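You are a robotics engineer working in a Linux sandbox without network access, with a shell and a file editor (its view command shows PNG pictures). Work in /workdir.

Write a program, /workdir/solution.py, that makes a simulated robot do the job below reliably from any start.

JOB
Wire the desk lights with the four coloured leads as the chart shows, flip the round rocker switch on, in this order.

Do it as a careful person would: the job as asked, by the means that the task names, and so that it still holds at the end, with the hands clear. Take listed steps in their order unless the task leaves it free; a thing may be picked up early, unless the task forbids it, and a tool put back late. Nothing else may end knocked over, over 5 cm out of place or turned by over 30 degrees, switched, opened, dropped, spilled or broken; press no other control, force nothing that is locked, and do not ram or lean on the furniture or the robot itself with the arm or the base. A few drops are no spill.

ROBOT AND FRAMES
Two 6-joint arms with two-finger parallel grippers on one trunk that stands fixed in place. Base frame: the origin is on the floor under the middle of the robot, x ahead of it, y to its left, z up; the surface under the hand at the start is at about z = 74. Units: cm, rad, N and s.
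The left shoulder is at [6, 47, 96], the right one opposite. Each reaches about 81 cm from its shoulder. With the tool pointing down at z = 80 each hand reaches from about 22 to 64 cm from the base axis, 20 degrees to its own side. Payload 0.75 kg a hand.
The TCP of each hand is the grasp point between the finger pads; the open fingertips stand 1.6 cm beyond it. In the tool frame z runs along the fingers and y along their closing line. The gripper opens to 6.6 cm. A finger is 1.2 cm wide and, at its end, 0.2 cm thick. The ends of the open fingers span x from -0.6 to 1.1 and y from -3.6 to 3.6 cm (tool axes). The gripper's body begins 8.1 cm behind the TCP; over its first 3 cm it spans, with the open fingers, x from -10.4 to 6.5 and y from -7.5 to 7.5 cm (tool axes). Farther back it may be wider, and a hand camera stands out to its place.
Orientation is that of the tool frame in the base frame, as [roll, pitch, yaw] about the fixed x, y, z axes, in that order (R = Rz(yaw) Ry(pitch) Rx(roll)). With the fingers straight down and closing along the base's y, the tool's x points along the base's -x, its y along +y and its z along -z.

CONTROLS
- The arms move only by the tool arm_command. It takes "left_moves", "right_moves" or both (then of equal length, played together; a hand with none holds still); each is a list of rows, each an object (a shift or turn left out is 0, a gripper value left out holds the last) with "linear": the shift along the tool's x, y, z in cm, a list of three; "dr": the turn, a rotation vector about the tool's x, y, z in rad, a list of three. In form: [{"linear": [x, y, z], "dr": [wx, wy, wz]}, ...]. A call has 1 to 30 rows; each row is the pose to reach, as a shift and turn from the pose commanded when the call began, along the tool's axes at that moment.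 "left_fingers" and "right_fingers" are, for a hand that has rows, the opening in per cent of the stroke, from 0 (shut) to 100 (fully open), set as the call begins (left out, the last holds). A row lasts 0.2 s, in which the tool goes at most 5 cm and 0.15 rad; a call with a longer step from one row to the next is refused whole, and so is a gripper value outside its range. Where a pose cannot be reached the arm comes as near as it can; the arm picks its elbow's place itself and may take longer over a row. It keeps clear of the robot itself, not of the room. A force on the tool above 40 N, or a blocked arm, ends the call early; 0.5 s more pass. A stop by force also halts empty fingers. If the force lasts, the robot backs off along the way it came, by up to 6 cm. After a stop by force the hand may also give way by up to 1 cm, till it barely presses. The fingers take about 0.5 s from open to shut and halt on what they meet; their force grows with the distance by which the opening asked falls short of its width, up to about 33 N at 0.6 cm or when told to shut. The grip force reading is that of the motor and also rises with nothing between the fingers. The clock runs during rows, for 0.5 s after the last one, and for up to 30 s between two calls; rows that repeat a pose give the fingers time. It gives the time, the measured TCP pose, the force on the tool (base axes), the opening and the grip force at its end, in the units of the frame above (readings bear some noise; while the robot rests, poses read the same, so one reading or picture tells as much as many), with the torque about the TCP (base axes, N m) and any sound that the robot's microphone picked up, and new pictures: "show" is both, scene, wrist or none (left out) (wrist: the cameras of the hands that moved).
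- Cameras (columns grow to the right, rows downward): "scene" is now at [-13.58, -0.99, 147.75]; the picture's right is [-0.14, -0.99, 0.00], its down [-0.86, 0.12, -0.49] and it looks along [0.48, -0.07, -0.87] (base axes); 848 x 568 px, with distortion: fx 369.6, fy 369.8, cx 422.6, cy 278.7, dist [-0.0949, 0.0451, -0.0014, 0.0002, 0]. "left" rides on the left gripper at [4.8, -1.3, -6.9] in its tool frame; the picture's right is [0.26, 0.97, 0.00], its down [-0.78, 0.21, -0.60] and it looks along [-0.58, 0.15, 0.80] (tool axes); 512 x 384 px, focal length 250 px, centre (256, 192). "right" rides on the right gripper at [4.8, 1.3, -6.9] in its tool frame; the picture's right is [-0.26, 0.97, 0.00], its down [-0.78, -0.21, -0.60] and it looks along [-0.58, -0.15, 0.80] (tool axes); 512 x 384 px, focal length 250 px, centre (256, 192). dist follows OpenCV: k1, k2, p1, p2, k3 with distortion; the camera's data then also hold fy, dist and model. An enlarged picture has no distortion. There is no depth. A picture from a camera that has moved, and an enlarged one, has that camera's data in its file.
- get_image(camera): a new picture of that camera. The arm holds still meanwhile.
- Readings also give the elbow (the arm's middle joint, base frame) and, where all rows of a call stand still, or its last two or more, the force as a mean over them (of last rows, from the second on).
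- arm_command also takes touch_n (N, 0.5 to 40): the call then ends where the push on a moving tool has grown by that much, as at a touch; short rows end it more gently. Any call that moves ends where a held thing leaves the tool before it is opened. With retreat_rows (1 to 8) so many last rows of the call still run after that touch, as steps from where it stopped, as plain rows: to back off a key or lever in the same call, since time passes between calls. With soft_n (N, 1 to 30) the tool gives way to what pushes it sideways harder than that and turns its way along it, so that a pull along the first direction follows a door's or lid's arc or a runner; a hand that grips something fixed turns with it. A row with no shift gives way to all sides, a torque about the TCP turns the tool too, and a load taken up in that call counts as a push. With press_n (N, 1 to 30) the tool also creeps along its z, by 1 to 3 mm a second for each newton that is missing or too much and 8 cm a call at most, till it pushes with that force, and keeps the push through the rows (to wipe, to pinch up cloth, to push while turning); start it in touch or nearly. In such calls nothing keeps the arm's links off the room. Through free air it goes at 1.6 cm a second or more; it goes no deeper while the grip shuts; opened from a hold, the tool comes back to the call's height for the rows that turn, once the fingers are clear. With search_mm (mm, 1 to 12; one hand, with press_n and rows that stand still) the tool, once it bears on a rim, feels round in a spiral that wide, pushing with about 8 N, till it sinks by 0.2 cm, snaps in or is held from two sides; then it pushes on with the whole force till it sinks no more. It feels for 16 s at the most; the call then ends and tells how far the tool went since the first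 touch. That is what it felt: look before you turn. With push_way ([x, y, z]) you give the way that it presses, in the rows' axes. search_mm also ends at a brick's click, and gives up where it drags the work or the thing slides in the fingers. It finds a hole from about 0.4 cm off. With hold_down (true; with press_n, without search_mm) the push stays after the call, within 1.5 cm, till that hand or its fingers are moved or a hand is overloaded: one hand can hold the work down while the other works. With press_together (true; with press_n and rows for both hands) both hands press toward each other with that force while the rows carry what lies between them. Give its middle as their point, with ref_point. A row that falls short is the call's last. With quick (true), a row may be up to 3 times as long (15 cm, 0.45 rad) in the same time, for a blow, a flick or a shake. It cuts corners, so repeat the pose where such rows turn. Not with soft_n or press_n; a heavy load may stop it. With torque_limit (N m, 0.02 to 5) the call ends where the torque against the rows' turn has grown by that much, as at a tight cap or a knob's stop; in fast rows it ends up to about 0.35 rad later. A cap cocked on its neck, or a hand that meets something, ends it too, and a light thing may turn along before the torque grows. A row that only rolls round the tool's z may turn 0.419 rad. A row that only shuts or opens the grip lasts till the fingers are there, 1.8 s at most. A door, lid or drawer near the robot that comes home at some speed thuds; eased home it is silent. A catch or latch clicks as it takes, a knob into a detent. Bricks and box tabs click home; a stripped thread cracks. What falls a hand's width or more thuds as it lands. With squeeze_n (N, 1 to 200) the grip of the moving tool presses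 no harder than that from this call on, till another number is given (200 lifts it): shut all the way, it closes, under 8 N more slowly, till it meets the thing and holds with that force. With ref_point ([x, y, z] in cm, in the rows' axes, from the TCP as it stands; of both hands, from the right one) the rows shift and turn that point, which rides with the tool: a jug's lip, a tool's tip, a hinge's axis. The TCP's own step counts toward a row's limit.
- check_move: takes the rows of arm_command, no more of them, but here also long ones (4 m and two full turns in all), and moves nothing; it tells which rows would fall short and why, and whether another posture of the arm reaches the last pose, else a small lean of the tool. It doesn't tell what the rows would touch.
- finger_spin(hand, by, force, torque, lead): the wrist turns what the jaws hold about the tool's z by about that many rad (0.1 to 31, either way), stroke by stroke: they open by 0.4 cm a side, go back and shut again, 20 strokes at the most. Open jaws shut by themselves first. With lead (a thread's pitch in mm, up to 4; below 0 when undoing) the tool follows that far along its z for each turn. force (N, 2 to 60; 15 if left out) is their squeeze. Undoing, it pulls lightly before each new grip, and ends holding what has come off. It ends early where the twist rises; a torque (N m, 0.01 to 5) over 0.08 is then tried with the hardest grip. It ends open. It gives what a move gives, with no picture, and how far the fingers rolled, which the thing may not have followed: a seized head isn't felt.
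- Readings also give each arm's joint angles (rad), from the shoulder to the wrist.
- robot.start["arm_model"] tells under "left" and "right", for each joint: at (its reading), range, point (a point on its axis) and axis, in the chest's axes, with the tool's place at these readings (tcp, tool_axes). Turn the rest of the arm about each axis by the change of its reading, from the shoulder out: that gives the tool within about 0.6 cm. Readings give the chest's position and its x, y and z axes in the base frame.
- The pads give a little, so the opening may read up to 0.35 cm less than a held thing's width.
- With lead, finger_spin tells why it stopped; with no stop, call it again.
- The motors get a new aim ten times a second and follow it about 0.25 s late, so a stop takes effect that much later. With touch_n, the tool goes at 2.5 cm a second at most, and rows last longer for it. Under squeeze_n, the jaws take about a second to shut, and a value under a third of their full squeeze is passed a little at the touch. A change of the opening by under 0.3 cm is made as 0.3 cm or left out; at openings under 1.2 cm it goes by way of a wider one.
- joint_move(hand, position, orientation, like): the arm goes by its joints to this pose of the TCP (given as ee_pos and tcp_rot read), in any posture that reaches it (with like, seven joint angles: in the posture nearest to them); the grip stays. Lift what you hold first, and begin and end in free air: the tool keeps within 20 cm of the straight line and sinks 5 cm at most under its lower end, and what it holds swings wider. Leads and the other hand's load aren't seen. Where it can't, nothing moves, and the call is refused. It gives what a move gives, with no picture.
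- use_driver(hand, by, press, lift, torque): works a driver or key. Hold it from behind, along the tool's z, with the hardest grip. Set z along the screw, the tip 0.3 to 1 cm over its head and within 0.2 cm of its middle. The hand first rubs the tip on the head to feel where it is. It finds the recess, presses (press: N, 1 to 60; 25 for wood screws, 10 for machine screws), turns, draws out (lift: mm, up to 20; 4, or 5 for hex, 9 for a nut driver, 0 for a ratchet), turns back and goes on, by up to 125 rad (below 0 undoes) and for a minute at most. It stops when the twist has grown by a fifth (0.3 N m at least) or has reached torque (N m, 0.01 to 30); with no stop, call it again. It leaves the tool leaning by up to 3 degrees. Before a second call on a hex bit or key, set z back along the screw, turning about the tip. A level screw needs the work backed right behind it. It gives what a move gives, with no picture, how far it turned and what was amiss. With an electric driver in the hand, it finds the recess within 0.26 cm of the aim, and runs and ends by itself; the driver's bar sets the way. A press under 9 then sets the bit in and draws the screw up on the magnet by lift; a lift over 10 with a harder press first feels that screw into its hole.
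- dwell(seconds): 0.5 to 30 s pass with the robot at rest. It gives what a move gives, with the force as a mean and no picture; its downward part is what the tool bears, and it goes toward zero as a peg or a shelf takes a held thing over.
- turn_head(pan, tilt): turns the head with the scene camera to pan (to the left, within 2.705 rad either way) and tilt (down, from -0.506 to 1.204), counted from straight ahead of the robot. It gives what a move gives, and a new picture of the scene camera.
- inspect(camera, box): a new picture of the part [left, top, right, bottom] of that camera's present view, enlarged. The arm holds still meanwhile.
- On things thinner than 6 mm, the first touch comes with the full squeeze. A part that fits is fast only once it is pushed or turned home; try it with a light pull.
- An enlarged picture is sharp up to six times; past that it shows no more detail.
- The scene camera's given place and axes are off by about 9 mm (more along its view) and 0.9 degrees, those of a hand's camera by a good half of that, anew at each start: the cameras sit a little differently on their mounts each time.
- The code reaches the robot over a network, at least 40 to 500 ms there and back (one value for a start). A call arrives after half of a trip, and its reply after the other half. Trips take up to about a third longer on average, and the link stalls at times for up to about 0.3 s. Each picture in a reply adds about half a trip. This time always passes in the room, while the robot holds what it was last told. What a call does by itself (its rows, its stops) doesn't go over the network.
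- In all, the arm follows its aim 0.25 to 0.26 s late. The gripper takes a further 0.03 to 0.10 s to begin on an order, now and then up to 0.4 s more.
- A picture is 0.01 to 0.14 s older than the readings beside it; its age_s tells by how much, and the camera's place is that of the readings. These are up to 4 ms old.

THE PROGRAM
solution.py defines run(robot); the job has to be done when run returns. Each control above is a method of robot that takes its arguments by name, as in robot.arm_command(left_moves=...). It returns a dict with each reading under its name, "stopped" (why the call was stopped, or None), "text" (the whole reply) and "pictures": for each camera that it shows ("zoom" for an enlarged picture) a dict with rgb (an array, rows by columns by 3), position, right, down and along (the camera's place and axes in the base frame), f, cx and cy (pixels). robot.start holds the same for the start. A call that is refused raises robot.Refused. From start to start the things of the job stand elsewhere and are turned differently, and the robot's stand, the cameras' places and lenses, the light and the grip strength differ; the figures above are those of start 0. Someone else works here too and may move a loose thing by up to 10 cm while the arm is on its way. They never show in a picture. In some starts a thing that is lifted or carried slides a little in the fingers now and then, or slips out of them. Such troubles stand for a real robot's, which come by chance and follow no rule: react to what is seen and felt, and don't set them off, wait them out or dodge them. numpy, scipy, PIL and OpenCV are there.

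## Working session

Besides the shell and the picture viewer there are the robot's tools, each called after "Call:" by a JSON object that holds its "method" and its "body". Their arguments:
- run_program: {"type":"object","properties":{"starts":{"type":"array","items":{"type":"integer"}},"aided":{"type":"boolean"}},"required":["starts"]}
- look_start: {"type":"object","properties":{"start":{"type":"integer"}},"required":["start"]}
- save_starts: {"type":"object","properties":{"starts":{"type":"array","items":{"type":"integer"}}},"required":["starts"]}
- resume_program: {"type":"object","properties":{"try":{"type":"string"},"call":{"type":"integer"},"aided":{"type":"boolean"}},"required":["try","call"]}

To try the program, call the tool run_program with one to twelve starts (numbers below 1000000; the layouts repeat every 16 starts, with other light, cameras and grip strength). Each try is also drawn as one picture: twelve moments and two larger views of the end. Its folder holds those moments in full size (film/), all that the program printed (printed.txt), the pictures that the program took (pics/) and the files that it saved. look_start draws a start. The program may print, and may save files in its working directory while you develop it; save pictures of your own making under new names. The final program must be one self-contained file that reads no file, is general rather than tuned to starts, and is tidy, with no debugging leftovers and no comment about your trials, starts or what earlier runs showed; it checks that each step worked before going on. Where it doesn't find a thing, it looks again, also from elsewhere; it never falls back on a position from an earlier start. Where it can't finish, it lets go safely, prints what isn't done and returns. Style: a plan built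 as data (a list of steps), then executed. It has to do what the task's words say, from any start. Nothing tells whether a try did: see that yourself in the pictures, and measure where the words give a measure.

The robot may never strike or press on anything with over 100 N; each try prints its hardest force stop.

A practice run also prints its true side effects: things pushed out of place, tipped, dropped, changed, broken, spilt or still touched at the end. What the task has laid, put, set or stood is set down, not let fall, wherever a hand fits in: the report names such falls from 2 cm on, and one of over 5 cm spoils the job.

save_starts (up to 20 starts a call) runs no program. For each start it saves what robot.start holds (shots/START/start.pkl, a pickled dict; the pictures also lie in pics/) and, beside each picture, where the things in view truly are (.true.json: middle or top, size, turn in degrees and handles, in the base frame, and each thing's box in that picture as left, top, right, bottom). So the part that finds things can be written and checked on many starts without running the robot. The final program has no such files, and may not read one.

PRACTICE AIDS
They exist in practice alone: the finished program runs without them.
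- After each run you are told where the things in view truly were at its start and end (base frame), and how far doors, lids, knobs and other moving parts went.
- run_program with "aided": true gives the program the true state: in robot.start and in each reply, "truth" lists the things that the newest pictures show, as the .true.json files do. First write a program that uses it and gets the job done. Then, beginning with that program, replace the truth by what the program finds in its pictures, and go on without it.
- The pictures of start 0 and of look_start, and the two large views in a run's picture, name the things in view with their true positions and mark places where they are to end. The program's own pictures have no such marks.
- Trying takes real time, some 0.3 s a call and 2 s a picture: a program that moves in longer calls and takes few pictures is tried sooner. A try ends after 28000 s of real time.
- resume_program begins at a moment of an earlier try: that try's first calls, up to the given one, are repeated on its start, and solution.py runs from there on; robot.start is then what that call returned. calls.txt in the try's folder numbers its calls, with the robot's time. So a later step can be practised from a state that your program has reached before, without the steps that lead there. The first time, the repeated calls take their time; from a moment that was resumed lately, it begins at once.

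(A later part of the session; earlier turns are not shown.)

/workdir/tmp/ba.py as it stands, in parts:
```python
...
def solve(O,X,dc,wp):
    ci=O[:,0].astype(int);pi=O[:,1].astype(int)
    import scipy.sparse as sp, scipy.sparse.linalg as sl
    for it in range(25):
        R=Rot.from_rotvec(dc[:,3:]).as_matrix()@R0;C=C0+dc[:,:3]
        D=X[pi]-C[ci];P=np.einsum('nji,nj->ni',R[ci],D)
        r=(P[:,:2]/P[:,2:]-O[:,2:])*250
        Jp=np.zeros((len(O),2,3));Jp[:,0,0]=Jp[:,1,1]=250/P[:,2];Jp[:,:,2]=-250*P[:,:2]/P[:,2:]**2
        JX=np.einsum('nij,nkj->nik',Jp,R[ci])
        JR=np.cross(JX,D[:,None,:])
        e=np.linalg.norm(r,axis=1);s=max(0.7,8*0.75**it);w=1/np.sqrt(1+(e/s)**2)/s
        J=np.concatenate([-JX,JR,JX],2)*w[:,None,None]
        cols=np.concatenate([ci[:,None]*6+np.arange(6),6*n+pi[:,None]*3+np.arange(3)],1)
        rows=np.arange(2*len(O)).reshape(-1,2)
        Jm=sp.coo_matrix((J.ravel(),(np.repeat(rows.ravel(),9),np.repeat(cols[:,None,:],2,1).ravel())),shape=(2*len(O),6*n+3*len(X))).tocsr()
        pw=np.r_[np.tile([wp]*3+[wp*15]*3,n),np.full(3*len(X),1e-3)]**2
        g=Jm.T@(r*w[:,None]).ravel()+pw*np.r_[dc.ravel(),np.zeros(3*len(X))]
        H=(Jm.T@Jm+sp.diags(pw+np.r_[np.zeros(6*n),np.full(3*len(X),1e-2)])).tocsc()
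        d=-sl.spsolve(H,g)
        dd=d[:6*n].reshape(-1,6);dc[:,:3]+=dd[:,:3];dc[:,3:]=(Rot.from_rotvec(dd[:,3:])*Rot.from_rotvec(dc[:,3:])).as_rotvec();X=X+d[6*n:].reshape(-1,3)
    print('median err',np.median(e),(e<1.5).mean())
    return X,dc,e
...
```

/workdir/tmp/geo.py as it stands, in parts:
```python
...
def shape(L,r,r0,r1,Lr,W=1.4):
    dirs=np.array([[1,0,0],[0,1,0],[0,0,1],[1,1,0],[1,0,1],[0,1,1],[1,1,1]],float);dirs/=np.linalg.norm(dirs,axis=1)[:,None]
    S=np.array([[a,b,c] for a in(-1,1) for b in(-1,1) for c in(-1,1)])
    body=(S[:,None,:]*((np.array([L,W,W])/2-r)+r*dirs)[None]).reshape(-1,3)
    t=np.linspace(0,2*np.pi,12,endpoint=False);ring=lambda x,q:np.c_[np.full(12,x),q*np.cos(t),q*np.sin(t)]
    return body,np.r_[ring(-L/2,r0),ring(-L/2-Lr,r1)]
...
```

View /workdir/tmp/o.png

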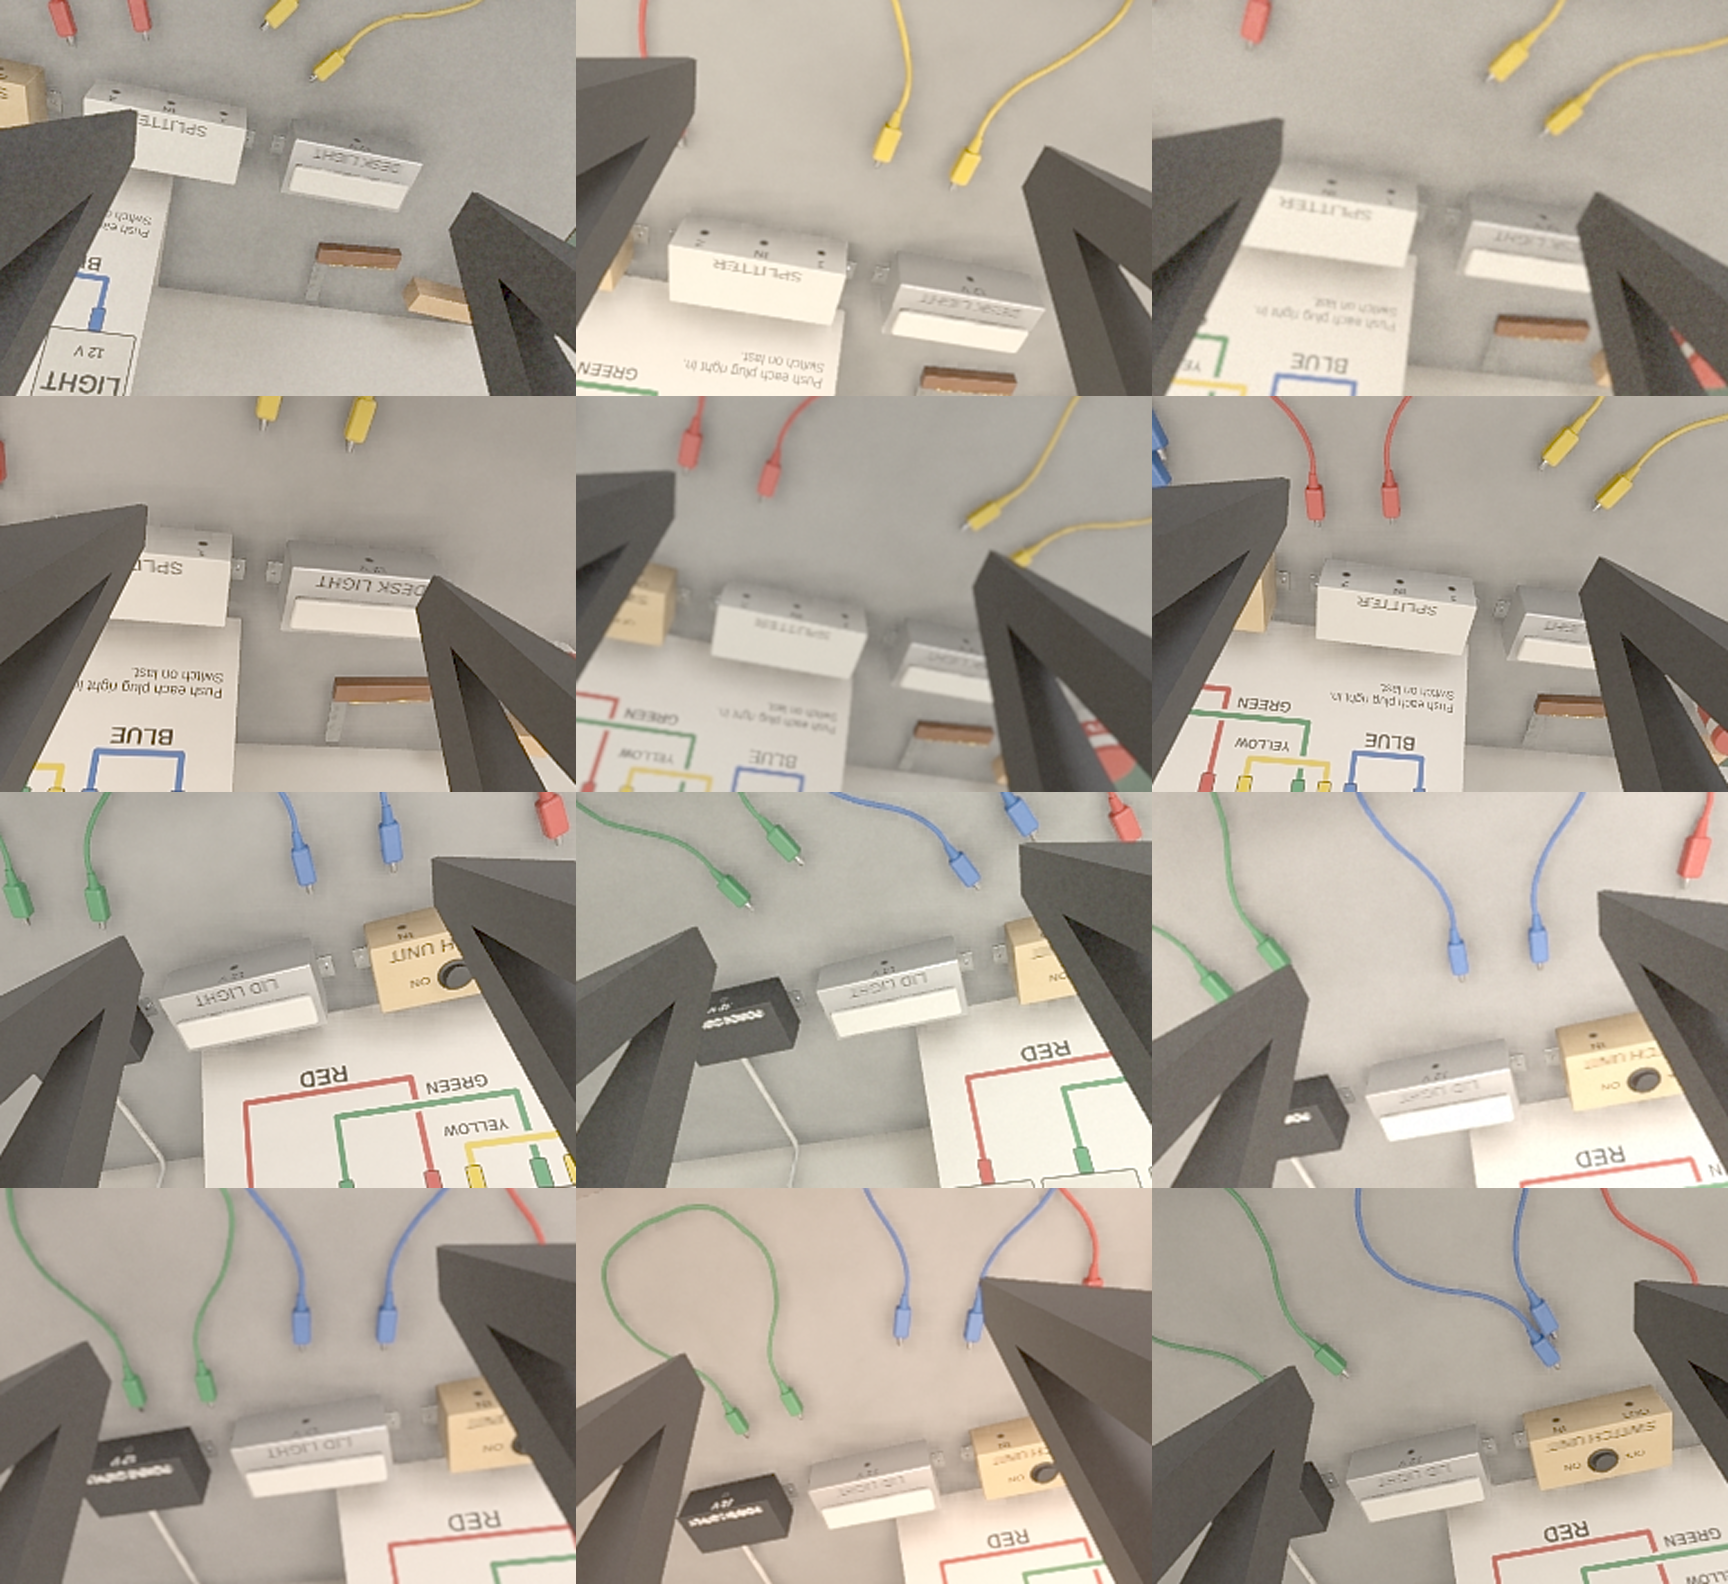

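```bash
mkdir -p /workdir/src && cd /workdir/src && cat > a_head.py <<'E'
"""Wire the desk lights as the chart shows, then flip the rocker switch on.

Lengths are in cm and angles in rad.  A pose is the vector
(x, y, z, yaw, pitch, roll): with all angles zero the fingers point down and
close along the base's y; pitch swings the fingertips ahead, roll swings them
to the left.
"""
import itertools
import math
from dataclasses import dataclass

import cv2
import numpy as np
from scipy import sparse
from scipy.optimize import least_squares
from scipy.sparse.csgraph import connected_components
from scipy.sparse.linalg import spsolve
from scipy.spatial.transform import Rotation

rad = math.radians
UP = np.array([0.0, 0.0, 1.0])
DOWN = np.diag([-1.0, 1.0, -1.0])

# The robot.
SHOULDER = np.array([6.0, 47.0, 96.0])
UPPER_ARM = np.array([5.955, 0.0, 30.0])
FOREARM, HAND = 30.0, 19.97
STROKE = 6.6
FINGER_CORNER = np.array([1.0, 3.3, 1.6])      # outermost tip corner of an open finger
FRICTION_LAG = np.array([2, 12, 6, 3, 3, 3]) / 1000

# The parts.
DESK_GUESS = 74.0
PLUG_LENGTH, PLUG_WIDTH, BARREL, RELIEF = 2.85, 1.4, 0.9, 1.1
SOCKET_HEIGHT, SOCKET_RADIUS = 2.3, 0.33
SOCKET_COUNT = 8
HUES = {"red": (3, 14, 0.38), "yellow": (47, 9, 0.45),      # hue, tolerance, least saturation
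        "green": (133, 30, 0.26), "blue": (222, 25, 0.33)}


class Trouble(Exception):
    """A step did not work out."""


def unit(v):
    return v / np.linalg.norm(v, axis=-1, keepdims=True)


def wrap(angle):
    return (angle + math.pi) % (2 * math.pi) - math.pi


def rot_x(a):
    c, s = math.cos(a), math.sin(a)
    return np.array([[1, 0, 0], [0, c, -s], [0, s, c]])


def rot_y(a):
    c, s = math.cos(a), math.sin(a)
    return np.array([[c, 0, s], [0, 1, 0], [-s, 0, c]])


def rot_z(a):
    c, s = math.cos(a), math.sin(a)
    return np.array([[c, -s, 0], [s, c, 0], [0, 0, 1]])


def turn(vector):
    return Rotation.from_rotvec(vector).as_matrix()


def turn_vector(matrix):
    return Rotation.from_matrix(matrix).as_rotvec()


def axes_of(pose):
    return rot_z(pose[3]) @ rot_x(pose[5]) @ rot_y(-pose[4]) @ DOWN


def shifted(pose, shift):
    return pose + np.r_[shift, 0, 0, 0]


E
cat > b_view.py <<'E'
# --------------------------------------------------------------------------- pictures

class View:
    """A picture without distortion and the place of its camera."""

    def __init__(self, picture, camera, joints=None):
        self.rgb, self.camera, self.joints = picture["rgb"], camera, joints
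        self.f = picture["f"]
        self.centre = np.array([picture["cx"], picture["cy"]]) - 0.5
        self.place = np.array(picture["position"], float)
        self.axes = Rotation.from_matrix(
            np.array([picture["right"], picture["down"], picture["along"]]).T).as_matrix()
        self.told = (self.place, self.axes)
        self.grey = cv2.cvtColor(self.rgb, cv2.COLOR_RGB2GRAY)

    def project(self, points):
        local = (np.asarray(points) - self.place) @ self.axes
        return local[..., :2] / np.maximum(local[..., 2:], 0.1) * self.f + self.centre

    def ray(self, pixels):
        flat = (np.asarray(pixels, float) - self.centre) / self.f
        return unit(np.concatenate([flat, np.ones_like(flat[..., :1])], -1) @ self.axes.T)

    def on_plane(self, pixels, point, normal=UP):
        rays = self.ray(pixels)
        return self.place + rays * ((point - self.place) @ normal / (rays @ normal))[..., None]

    def scale(self, point):
        """Pixels to the centimetre at a point."""
        return self.f / ((point - self.place) @ self.axes[:, 2])

    def shows(self, points, margin=0):
        pixels = self.project(points)
        return np.all((pixels >= margin) & (pixels < np.array(self.grey.shape[::-1]) - 1 - margin), -1)

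    def flatten(self, image, grid, outside=0):
        """Samples an image of this view at a grid of points."""
        pixels = self.project(grid).astype(np.float32)
        return cv2.remap(image, pixels[..., 0], pixels[..., 1], cv2.INTER_LINEAR, borderValue=outside)


def plane_grid(middle, across, along, half_sizes, step):
    a, b = (np.arange(-round(h / step), round(h / step) + 1) * step for h in half_sizes)
    return middle + a[None, :, None] * across + b[:, None, None] * along


def disc(radius):
    size = 2 * max(1, round(radius)) + 1
    return cv2.getStructuringElement(cv2.MORPH_ELLIPSE, (size, size))


def meet(places, rays):
    """The point nearest to several lines of sight."""
    across = np.eye(3) - rays[:, :, None] * rays[:, None, :]
    return np.linalg.solve(across.sum(0) + 1e-9 * np.eye(3), np.einsum("nij,nj->i", across, places))


def colour_cast(views):
    """The tint that a camera gives to grey things."""
    pixels = np.concatenate([v.rgb[::4, ::4].reshape(-1, 3) for v in views]).astype(np.float32)
    level = pixels.mean(1)
    grey = (np.ptp(pixels, axis=1) < 0.35 * level) & (level > 60) & (level < 190)
    return np.median(pixels[grey] / level[grey, None], 0).astype(np.float32)


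def colour_masks(view, cast):
    image = cv2.GaussianBlur(view.rgb.astype(np.float32), (0, 0), 0.8) / cast
    hue, saturation, value = cv2.split(cv2.cvtColor(image, cv2.COLOR_RGB2HSV))
    return {name: (np.abs((hue - middle + 180) % 360 - 180) < spread) & (saturation > least)
            & (saturation * value > 16)
            for name, (middle, spread, least) in HUES.items()}


E
cat > c_arm.py <<'E'
# --------------------------------------------------------------------------- arms

class Arm:
    """One arm, moved by true poses: its joint and camera errors are taken off."""

    def __init__(self, robot, name):
        self.robot, self.name = robot, name
        self.side = 1 if name == "left" else -1
        self.shoulder = SHOULDER * [1, self.side, 1]
        self.errors = np.zeros(12)      # six joint offsets, the camera's shift and turn
        self.reply = robot.start
        self.commanded = self.reading()
        self.sag = np.zeros(6)          # what the joints need on top of their aim
        self.lag = np.zeros(6)          # the way each joint last went
        self.aim = self.pose()
        view = View(robot.start["pictures"][name], name)
        place, axes = self.reading()
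        self.mount = (axes.T @ (view.place - place), axes.T @ view.axes)

    def forward(self, q):
        upper = rot_z(q[0]) @ rot_y(q[1])
        lower = upper @ rot_y(q[2])
        axes = lower @ rot_z(q[3]) @ rot_y(q[4]) @ rot_z(q[5])
        return self.shoulder + upper @ UPPER_ARM + FOREARM * lower[:, 2] + HAND * axes[:, 2], axes

    def inverse(self, place, axes):
        wrist = place - HAND * axes[:, 2] - self.shoulder
        upper, crook = np.linalg.norm(UPPER_ARM), math.atan2(UPPER_ARM[0], UPPER_ARM[2])
        span = min(np.linalg.norm(wrist), upper + FOREARM - 1e-6)
        swing = math.atan2(wrist[1], wrist[0])
        lean = (math.atan2(math.hypot(wrist[0], wrist[1]), wrist[2]) - crook
                - math.acos((upper ** 2 + span ** 2 - FOREARM ** 2) / (2 * upper * span)))
        bend = crook + math.acos((span ** 2 - upper ** 2 - FOREARM ** 2) / (2 * upper * FOREARM))
        m = (rot_z(swing) @ rot_y(lean + bend)).T @ axes
        return np.array([swing, lean, bend, math.atan2(m[1, 2], m[0, 2]),
                         math.acos(np.clip(m[2, 2], -1, 1)), math.atan2(m[2, 1], -m[2, 0])])

    def joints_for(self, pose):
        return self.inverse(pose[:3], axes_of(pose)) - self.errors[:6]

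    def reaches(self, pose, spare=0.0):
        q = self.joints_for(pose)
        return (q[1] < 1.17 - spare and 0.45 + 2 * spare < q[2] < 2.75
                and 0.28 < q[4] < 2.05 and abs(q[3]) < 2.0 and abs(q[5]) < 2.85)

    def reading(self):
        return (np.array(self.reply[f"{self.name}_ee_pos"], float),
                Rotation.from_euler("xyz", self.reply[f"{self.name}_tcp_rot"]).as_matrix())

    def joints(self):
        return self.inverse(*self.reading())

    def tool(self):
        return self.forward(self.joints() + self.errors[:6])

    def as_pose(self, place, axes):
        yaw, roll, pitch = Rotation.from_matrix(axes @ DOWN).as_euler("ZXY")
        middle = -self.side * rad(50)
        return np.r_[place, middle + wrap(yaw - middle), -pitch, roll]

    def pose(self):
        return self.as_pose(*self.tool())

    def width(self):
        return self.reply[f"{self.name}_grip_width"]

    def force(self):
        return np.array(self.reply[f"{self.name}_force"], float)

    def camera(self, joints, errors=None):
        errors = self.errors if errors is None else errors
        place, axes = self.forward(joints + errors[:6])
        return place + axes @ (self.mount[0] + errors[6:9]), axes @ turn(errors[9:]) @ self.mount[1]

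    def look(self, at=None, zoom=1.0):
        """A picture from this hand, enlarged round a point if one is given."""
        if at is None:
            picture = self.robot.get_image(camera=self.name)["pictures"][self.name]
        else:
            plain = self.robot.start["pictures"][self.name]
            view = View(plain, self.name)
            view.place, view.axes = self.camera(self.joints())
            box = zoom_box(view.project(at), view.grey.shape, zoom)
            picture = self.robot.inspect(camera=self.name, box=box)["pictures"]["zoom"]
        view = View(picture, self.name, self.joints())
        view.place, view.axes = self.camera(view.joints)
        return view

    def send(self, joint_rows, opening=None, **options):
        """Plays rows of joint aims; tells whether the call ran to its end."""
        for first in range(0, len(joint_rows), 30):
            place, axes = self.commanded
            targets = [self.forward(q) for q in joint_rows[first:first + 30]]
            options[f"{self.name}_moves"] = [
                {"linear": (axes.T @ (p - place)).tolist(), "dr": turn_vector(axes.T @ a).tolist()}
                for p, a in targets]
            if opening is not None:
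                options[f"{self.name}_fingers"] = 100 * opening / STROKE
            self.reply = self.robot.arm_command(**options)
            self.commanded = targets[-1]
            if self.reply["stopped"] or "out of reach" in self.reply["text"]:
                self.commanded, self.aim = self.reading(), self.pose()
                return False
        return True

    def move(self, *poses, step=3.0, opening=None, **options):
        """Goes through poses in straight lines, leading each joint by its friction lag."""
        path = []
        for start, end in zip((self.aim,) + poses, poses):
            count = math.ceil(max(np.linalg.norm(end[:3] - start[:3]) / step,
                                  np.linalg.norm(end[3:] - start[3:]) / 0.09, 1))
            path += [start + (end - start) * (i + 1) / count for i in range(count)]
        if len(path) > 2:
            path[-1:] = [0.3 * path[-2] + 0.7 * path[-1], path[-1]]
        rows, last = [], self.joints()
        for pose in path:
            q = self.joints_for(pose)
            moving = np.abs(q - last) > 0.002
            self.lag[moving] = np.sign(q - last)[moving]
            last = np.where(moving, q, last)
            rows.append(q + self.sag + self.lag * FRICTION_LAG)
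        self.aim = path[-1]
        return self.send(self.spaced(rows), opening, **options)

    def spaced(self, rows):
        """Puts in more rows where a step would be too long."""
        result, last = [], self.inverse(*self.commanded)
        for q in rows:
            (p0, a0), (p1, a1) = self.forward(last), self.forward(q)
            count = math.ceil(max(np.linalg.norm(p1 - p0) / 4.2,
                                  np.linalg.norm(turn_vector(a0.T @ a1)) / 0.13, 1))
            result += [last + wrap(q - last) * (i + 1) / count for i in range(count)]
            last = q
        return result

    def learn_sag(self, gain=1.0):
        """Takes in what the joints are short of their aim; only for a hand in free air."""
        self.sag = np.clip(self.sag + gain * wrap(self.joints_for(self.aim) - self.joints()), -0.05, 0.05)

    def miss(self):
        return self.aim[:3] - self.tool()[0]

    def settle(self, tolerance=0.1, tries=5, weights=(1, 1, 1)):
        for _ in range(tries):
            if np.linalg.norm(self.miss() * weights) < tolerance:
                break
            self.learn_sag(0.7)
            self.move(self.aim)

    def grip(self, opening, rows=2, **options):
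        return self.send([self.inverse(*self.commanded)] * rows, opening, **options)

    def anchor(self):
        """Makes the commanded pose a known one; only for a hand in free air."""
        place, axes = self.commanded
        self.reply = self.robot.joint_move(
            hand=self.name, position=place.tolist(),
            orientation=Rotation.from_matrix(axes).as_euler("xyz").tolist(),
            like=self.reply[f"{self.name}_joint angles"])

    def rest_pose(self):
        return np.array([30, 43 * self.side, 98, 0, 0, 0], float)


def zoom_box(pixel, shape, zoom):
    size = np.array(shape[::-1]) / zoom
    corner = np.clip(pixel - size / 2, 0, np.array(shape[::-1]) - size)
    return [int(v) for v in np.r_[corner, corner + size].round()]


class Head:
    """The scene camera, with the error of its mount taken off."""

    def __init__(self, robot):
        self.robot = robot
        self.errors = np.zeros(6)
        self.plain = None

    def face(self, pan, tilt):
        self.plain = self.robot.turn_head(pan=pan, tilt=tilt)["pictures"]["scene"]

    def camera(self, told, errors=None):
        errors = self.errors if errors is None else errors
        return told[0] + told[1] @ errors[:3], told[1] @ turn(errors[3:])

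    def look(self, at, zoom):
        view = View(self.plain, "scene")
        view.place, view.axes = self.camera(view.told)
        offset = view.project(at) - view.centre
        bulge = 1 + self.plain.get("dist", [0])[0] * (offset @ offset) / view.f ** 2
        box = zoom_box(view.centre + offset * bulge, view.grey.shape, zoom)
        view = View(self.robot.inspect(camera="scene", box=box)["pictures"]["zoom"], "scene")
        view.place, view.axes = self.camera(view.told)
        return view


E
cat > d_calib.py <<'E'
# --------------------------------------------------------------------------- calibration

def finger_mask(views):
    """The fingers are what stays dark in all of a hand's pictures."""
    level = cv2.GaussianBlur(np.percentile([v.grey for v in views], 70, axis=0), (0, 0), 0.8)
    dark, bright = np.percentile(level[250:], 15), np.median(level[:80])
    return cv2.morphologyEx((level < (dark + bright) / 2).astype(np.uint8), cv2.MORPH_OPEN, disc(1))


def finger_corners(mask):
    """The pixels of the two open fingers' outermost tip corners, left one first."""
    rows, columns = np.nonzero(mask)
    corners = []
    for inward in (1, -1):
        half = (columns - mask.shape[1] / 2) * inward < 0
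        reach = (0.6 * inward * columns - rows)[half]
        tip = reach >= reach.max() - 1
        corners.append([columns[half][tip].mean() + inward, rows[half][tip].mean() - 1])
    return np.array(corners)


def track_features(views, hidden):
    """Rows of (view, track, x, y) for features that show in several views."""
    sift, matcher = cv2.SIFT_create(1500, contrastThreshold=0.02), cv2.BFMatcher()
    spots, looks = [], []
    for view in views:
        free = 1 - cv2.dilate(hidden[view.camera], disc(4)) if view.camera in hidden else None
        keys, look = sift.detectAndCompute(view.grey, free)
        spots.append((np.array([k.pt for k in keys]).reshape(-1, 2) - 0.25 - view.centre) / view.f)
        looks.append(np.sqrt(look / look.sum(1, keepdims=True)) if len(keys) > 10 else None)
    first = np.cumsum([0] + [len(s) for s in spots])
    links = []
    for i, j in itertools.combinations(range(len(views)), 2):
        if looks[i] is None or looks[j] is None or views[j].camera == "scene" == views[i].camera:
            continue
        pairs = np.array([(m.queryIdx, m.trainIdx) for m, n in matcher.knnMatch(looks[i], looks[j], k=2)
                          if m.distance < 0.72 * n.distance])
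        if len(pairs) >= 10:
            good = cv2.findEssentialMat(spots[i][pairs[:, 0]], spots[j][pairs[:, 1]], np.eye(3),
                                        cv2.RANSAC, 0.999, 0.004)[1]
            if good is not None and good.sum() >= 10:
                links.append(pairs[good.ravel() > 0] + [first[i], first[j]])
    if not links:
        raise Trouble("the hands' pictures share no features")
    links = np.concatenate(links)
    graph = sparse.coo_matrix((np.ones(len(links)), links.T), shape=(first[-1],) * 2)
    track = connected_components(graph, directed=False)[1]
    owner = np.repeat(np.arange(len(views)), np.diff(first))
    spots, rows = np.concatenate(spots), []
    for members in (np.flatnonzero(track == t) for t in np.flatnonzero(np.bincount(track) >= 3)):
        if len(set(owner[members])) == len(members):
            rows.append(np.c_[owner[members], np.full(len(members), len(rows)), spots[members]])
    return np.concatenate(rows)


def calibrate(arms, head, views):
    """Bundle adjustment for both arms' joint offsets and all three cameras' mounts.

    Returns the number of features that fit, for each camera."""
    hidden = {a.name: finger_mask([v for v in views if v.camera == a.name]) for a in arms}
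    seen = track_features(views, hidden)
    which, track, spot = seen[:, 0].astype(int), seen[:, 1].astype(int), seen[:, 2:]
    focal = np.array([min(v.f, 700) for v in views])[which]
    sight = unit(np.einsum("nij,nj->ni", np.array([v.axes for v in views])[which],
                           np.c_[spot, np.ones(len(spot))]))
    origin = np.array([v.place for v in views])[which]
    points = np.array([meet(origin[track == t], sight[track == t]) for t in range(track.max() + 1)])
    points = np.clip(points, [35, -70, 65], [90, 70, 110])
    guess = points.copy()
    plain = views[-1]
    corners = {a.name: (finger_corners(hidden[a.name]) - plain.centre) / plain.f for a in arms}
    count = len(views)
    arm_spread = [0.012, 0.01, 0.01, 0.05, 0.04, 0.05] + [0.5] * 3 + [0.008] * 3
    spread = np.r_[arm_spread, arm_spread, [0.8] * 3, [0.015] * 3,
                   np.concatenate([[0.08] * 3 + [0.003] * 3 if v.joints is not None else [0.01] * 3 + [1e-4] * 3
                                   for v in views])]
    state = np.zeros(30 + 6 * count)

    def cameras(x):
        by_name = {a.name: (a, x[12 * k:12 * k + 12]) for k, a in enumerate(arms)}
        poses = [head.camera(v.told, x[24:30]) if v.joints is None
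                 else by_name[v.camera][0].camera(v.joints, by_name[v.camera][1]) for v in views]
        own = x[30:].reshape(-1, 6)
        return np.array([p for p, _ in poses]) + own[:, :3], turn(own[:, 3:]) @ np.array([a for _, a in poses])

    def finger_misses(x):
        misses = []
        for k, arm in enumerate(arms):
            tips = FINGER_CORNER * [[1, -1, 1], [1, 1, 1]] - arm.mount[0] - x[12 * k + 6:12 * k + 9]
            local = tips @ turn(x[12 * k + 9:12 * k + 12]) @ arm.mount[1]
            misses.append((local[:, :2] / local[:, 2:] - corners[arm.name]).ravel() * plain.f / FINGER_SIGMA)
        return np.concatenate(misses)

    for sweep in range(24):
        places, axes = cameras(state)
        tips = finger_misses(state)
        chain, tip_slope = np.zeros((6 * count, 30)), np.zeros((len(tips), len(state) + points.size))
        for k in range(30):
            nudged = state + 1e-5 * (np.arange(len(state)) == k)
            p, a = cameras(nudged)
            chain[:, k] = np.c_[p - places, turn_vector(a @ axes.transpose(0, 2, 1))].ravel() / 1e-5
            tip_slope[:, k] = (finger_misses(nudged) - tips) / 1e-5
        offset = points[track] - places[which]
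        local = np.einsum("nji,nj->ni", axes[which], offset)
        local[:, 2] = np.maximum(local[:, 2], 2)
        miss = (local[:, :2] / local[:, 2:] - spot) * focal[:, None]
        size = np.linalg.norm(miss, axis=1)
        noise = max(0.6, 12 * 0.72 ** sweep)
        weight = 1 / np.sqrt(noise ** 2 + size ** 2)
        slope = np.concatenate([np.tile(np.eye(2), (len(spot), 1, 1)),
                                -(local[:, :2] / local[:, 2:])[:, :, None]], 2)
        by_point = np.einsum("nij,nkj->nik", slope, axes[which]) * (focal * weight / local[:, 2])[:, None, None]
        by_camera = np.concatenate([-by_point, np.cross(by_point, offset[:, None, :])], 2)
        matrix = sparse.vstack([sparse.hstack([
            blocks(by_camera, which, count) @ sparse.hstack([sparse.csr_matrix(chain), sparse.eye(6 * count)]),
            blocks(by_point, track, len(points))]), sparse.csr_matrix(tip_slope)]).tocsr()
        prior = np.r_[spread, np.full(points.size, 30.0)] ** -2
        gradient = (matrix.T @ np.r_[(miss * weight[:, None]).ravel(), tips]
                    + prior * np.r_[state, (points - guess).ravel()])
        damping = np.r_[np.zeros(len(state)), np.full(points.size, 0.01)]
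        change = spsolve((matrix.T @ matrix + sparse.diags(prior + damping)).tocsc(), -gradient)
        state += change[:len(state)]
        points += change[len(state):].reshape(-1, 3)

    for k, arm in enumerate(arms):
        arm.errors = state[12 * k:12 * k + 12]
        arm.aim = arm.pose()
    head.errors = state[24:30]
    for view, place, axis in zip(views, *cameras(state)):
        view.place, view.axes = place, axis
    names = np.array([v.camera for v in views])[which]
    return {name: int(((names == name) & (size < 1.5)).sum()) for name in set(names.tolist())}


FINGER_SIGMA = 1000.0


def blocks(values, index, count):
    """A sparse matrix with one block of values in each pair of rows."""
    n, _, width = values.shape
    return sparse.bsr_matrix((values, index, np.arange(n + 1)), shape=(2 * n, width * count)).tocsr()


E
cat > e_socket.py <<'E'
# --------------------------------------------------------------------------- sockets

def socket_scores(flat, step):
    """How much each pixel of a head-on picture looks like a dark hole in a lighter rim."""
    flat = cv2.GaussianBlur(flat.astype(np.float32), (0, 0), 0.025 / step)
    inside = cv2.dilate(flat, disc(0.2 / step))
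    rims = []
    reach = round(0.45 / step)
    for angle in np.linspace(0, 2 * math.pi, 16, endpoint=False):
        spoke = np.zeros((2 * reach + 1,) * 2, np.uint8)
        ends = [tuple(int(round(reach + r / step * t)) for t in (math.cos(angle), math.sin(angle)))
                for r in (0.28, 0.42)]
        rims.append(cv2.dilate(flat, cv2.line(spoke, *ends, 1)))
    rim = np.min(rims, axis=0)
    return (rim - inside) / (rim + 10)


def socket_candidates(view, middle, normal, half_sizes, least=0.12):
    """(point, score) of all that looks like a socket on an upright plane."""
    step = 0.03
    grid = plane_grid(middle, np.cross(UP, normal), UP, half_sizes, step)
    score = socket_scores(view.flatten(view.grey, grid), step)
    count, label = cv2.connectedComponents(cv2.dilate((score > least).astype(np.uint8), disc(3)))
    found = []
    for k in range(1, count):
        best = score[label == k].max()
        found.append((grid[(label == k) & (score > 0.6 * best)].mean(0), best))
    return found


def find_socket_row(views):
    """Rough places of the sockets, from left to right."""
    level = np.array([0, 0, DESK_GUESS + SOCKET_HEIGHT])
    ahead, found = np.array([1.0, 0, 0]), []
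    for view in views:
        middle = view.on_plane(np.array(view.grey.shape[::-1]) / 2, level)
        for point, score in socket_candidates(view, middle, ahead, (21, 17)):
            found.append((score, view.on_plane(view.project(point), level), view))
    spots = []
    for _, point, view in sorted(found, key=lambda f: -f[0]):
        if all(np.linalg.norm(point - p) > 1.0 for p, _ in spots):
            spots.append((point, view))
    best = []
    for (a, _), (b, _) in itertools.combinations(spots, 2):
        normal = np.cross(unit(a - b), UP)
        row = [s for s in spots if abs((s[0] - a) @ normal) < 0.35]
        if abs(normal[0]) > 0.85 and len(row) > len(best):
            best = row
    return sorted(best, key=lambda s: -s[0][1])


E
cat > /workdir/tmp/dev.py <<'E'


# ---- development harness
import pickle as _pk, os as _os, time as _time
np.set_printoptions(precision=2, suppress=True, linewidth=200)
class _Rec:
    def __init__(s, robot):
        s._r = robot; s.start = robot.start; s.Refused = robot.Refused; s.n = 0
        s.f = open('calls.pkl', 'wb'); s._keep('start', {}, robot.start)
        _os.makedirs('dbg', exist_ok=True)
    def _keep(s, name, kw, r):
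        d = dict(r); d['pictures'] = {c: dict(p, rgb=cv2.imencode('.png', p['rgb'])[1]) for c, p in (r.get('pictures') or {}).items()}
        _pk.dump((name, kw, d), s.f); s.f.flush()
    def __getattr__(s, name):
        def call(**kw):
            r = getattr(s._r, name)(**kw); s.n += 1; s._keep(name, kw, r); s.t = r.get('time_s', getattr(s, 't', 0))
            if r.get('stopped'): print(f'   [call {s.n}] STOP', r['stopped'][:150])
            for l in r['text'].split('\n'):
                if 'out of reach' in l or 'sound' in l or 'heard' in l: print(f'   [call {s.n}]', l[:170])
            return r
        return call
E
cat > /workdir/build.sh <<'E'
#!/bin/bash
# build.sh [extra files appended]
cd /workdir; cat src/[a-z]_*.py "$@" > solution.py; python3 -m py_compile solution.py && rm -rf __pycache__; wc -l solution.py
E
chmod +x /workdir/build.sh
cat > /workdir/tmp/x1.py <<'E'
def run(robot):
    robot = _Rec(robot)
    arms = [Arm(robot, 'left'), Arm(robot, 'right')]; head = Head(robot)
    for a in arms:
        a.move(a.rest_pose()); a.anchor()
    head.face(0, 0.85)
    views = [head.look(np.array([53, y, 76.3]), 5.5) for y in (31, -2, -35)]
    row = find_socket_row(views)
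    print(len(row), np.array([p for p, _ in row]))
    P = np.array([p for p, _ in row]); face = P[:, 0].mean(); ym = P[:, 1].mean()
    views.append(head.look(np.array([face + 15, ym, 87]), 3.5))
    for a in arms:
        s = a.side
        far = P[0, 1] if s > 0 else P[-1, 1]
        near = -3 * s
        for k, (dx, z, yaw, pitch) in enumerate([(-10, 82, -15, 22), (-14, 90, -30, 30), (-8, 88, 0, 5), (-9, 80, -10, 25), (-16, 86, 15, 30), (-8, 85, -25, 10), (-11, 80, 10, 25), (-14, 92, 20, 15), (-12, 83, -20, 28), (-17, 86, 5, 12)]):
            y = far + (near - far) * k / 9
            pose = np.array([face + dx, y, z, rad(yaw) * s, rad(pitch), 0])
            while not a.reaches(pose, 0.03):
                pose[0] -= 0.5 if a.joints_for(pose)[4] > 0.3 else 0
                pose[4] -= 0.02 if a.joints_for(pose)[4] <= 0.3 else 0
            a.move(pose, opening=STROKE); m0 = a.miss().copy()
            views.append(a.look())
            if k % 3 == 0:
                ms = []
                for i in range(5):
                    a.learn_sag(0.7); a.move(a.aim); ms.append(a.miss())
                print(a.name, pose, 'miss', m0, *ms, 'sag', a.sag * 1000)
            else: print(a.name, pose, 'miss', m0)
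        a.move(a.rest_pose())
    t = _time.process_time()
    print(calibrate(arms, head, views), _time.process_time() - t)
    for a in arms: print(a.name, np.degrees(a.errors[:6]), a.errors[6:9], np.degrees(a.errors[9:]))
    print(head.errors[:3], np.degrees(head.errors[3:]))
E
/workdir/build.sh tmp/dev.py tmp/x1.py
```

```text
601 solution.py
```

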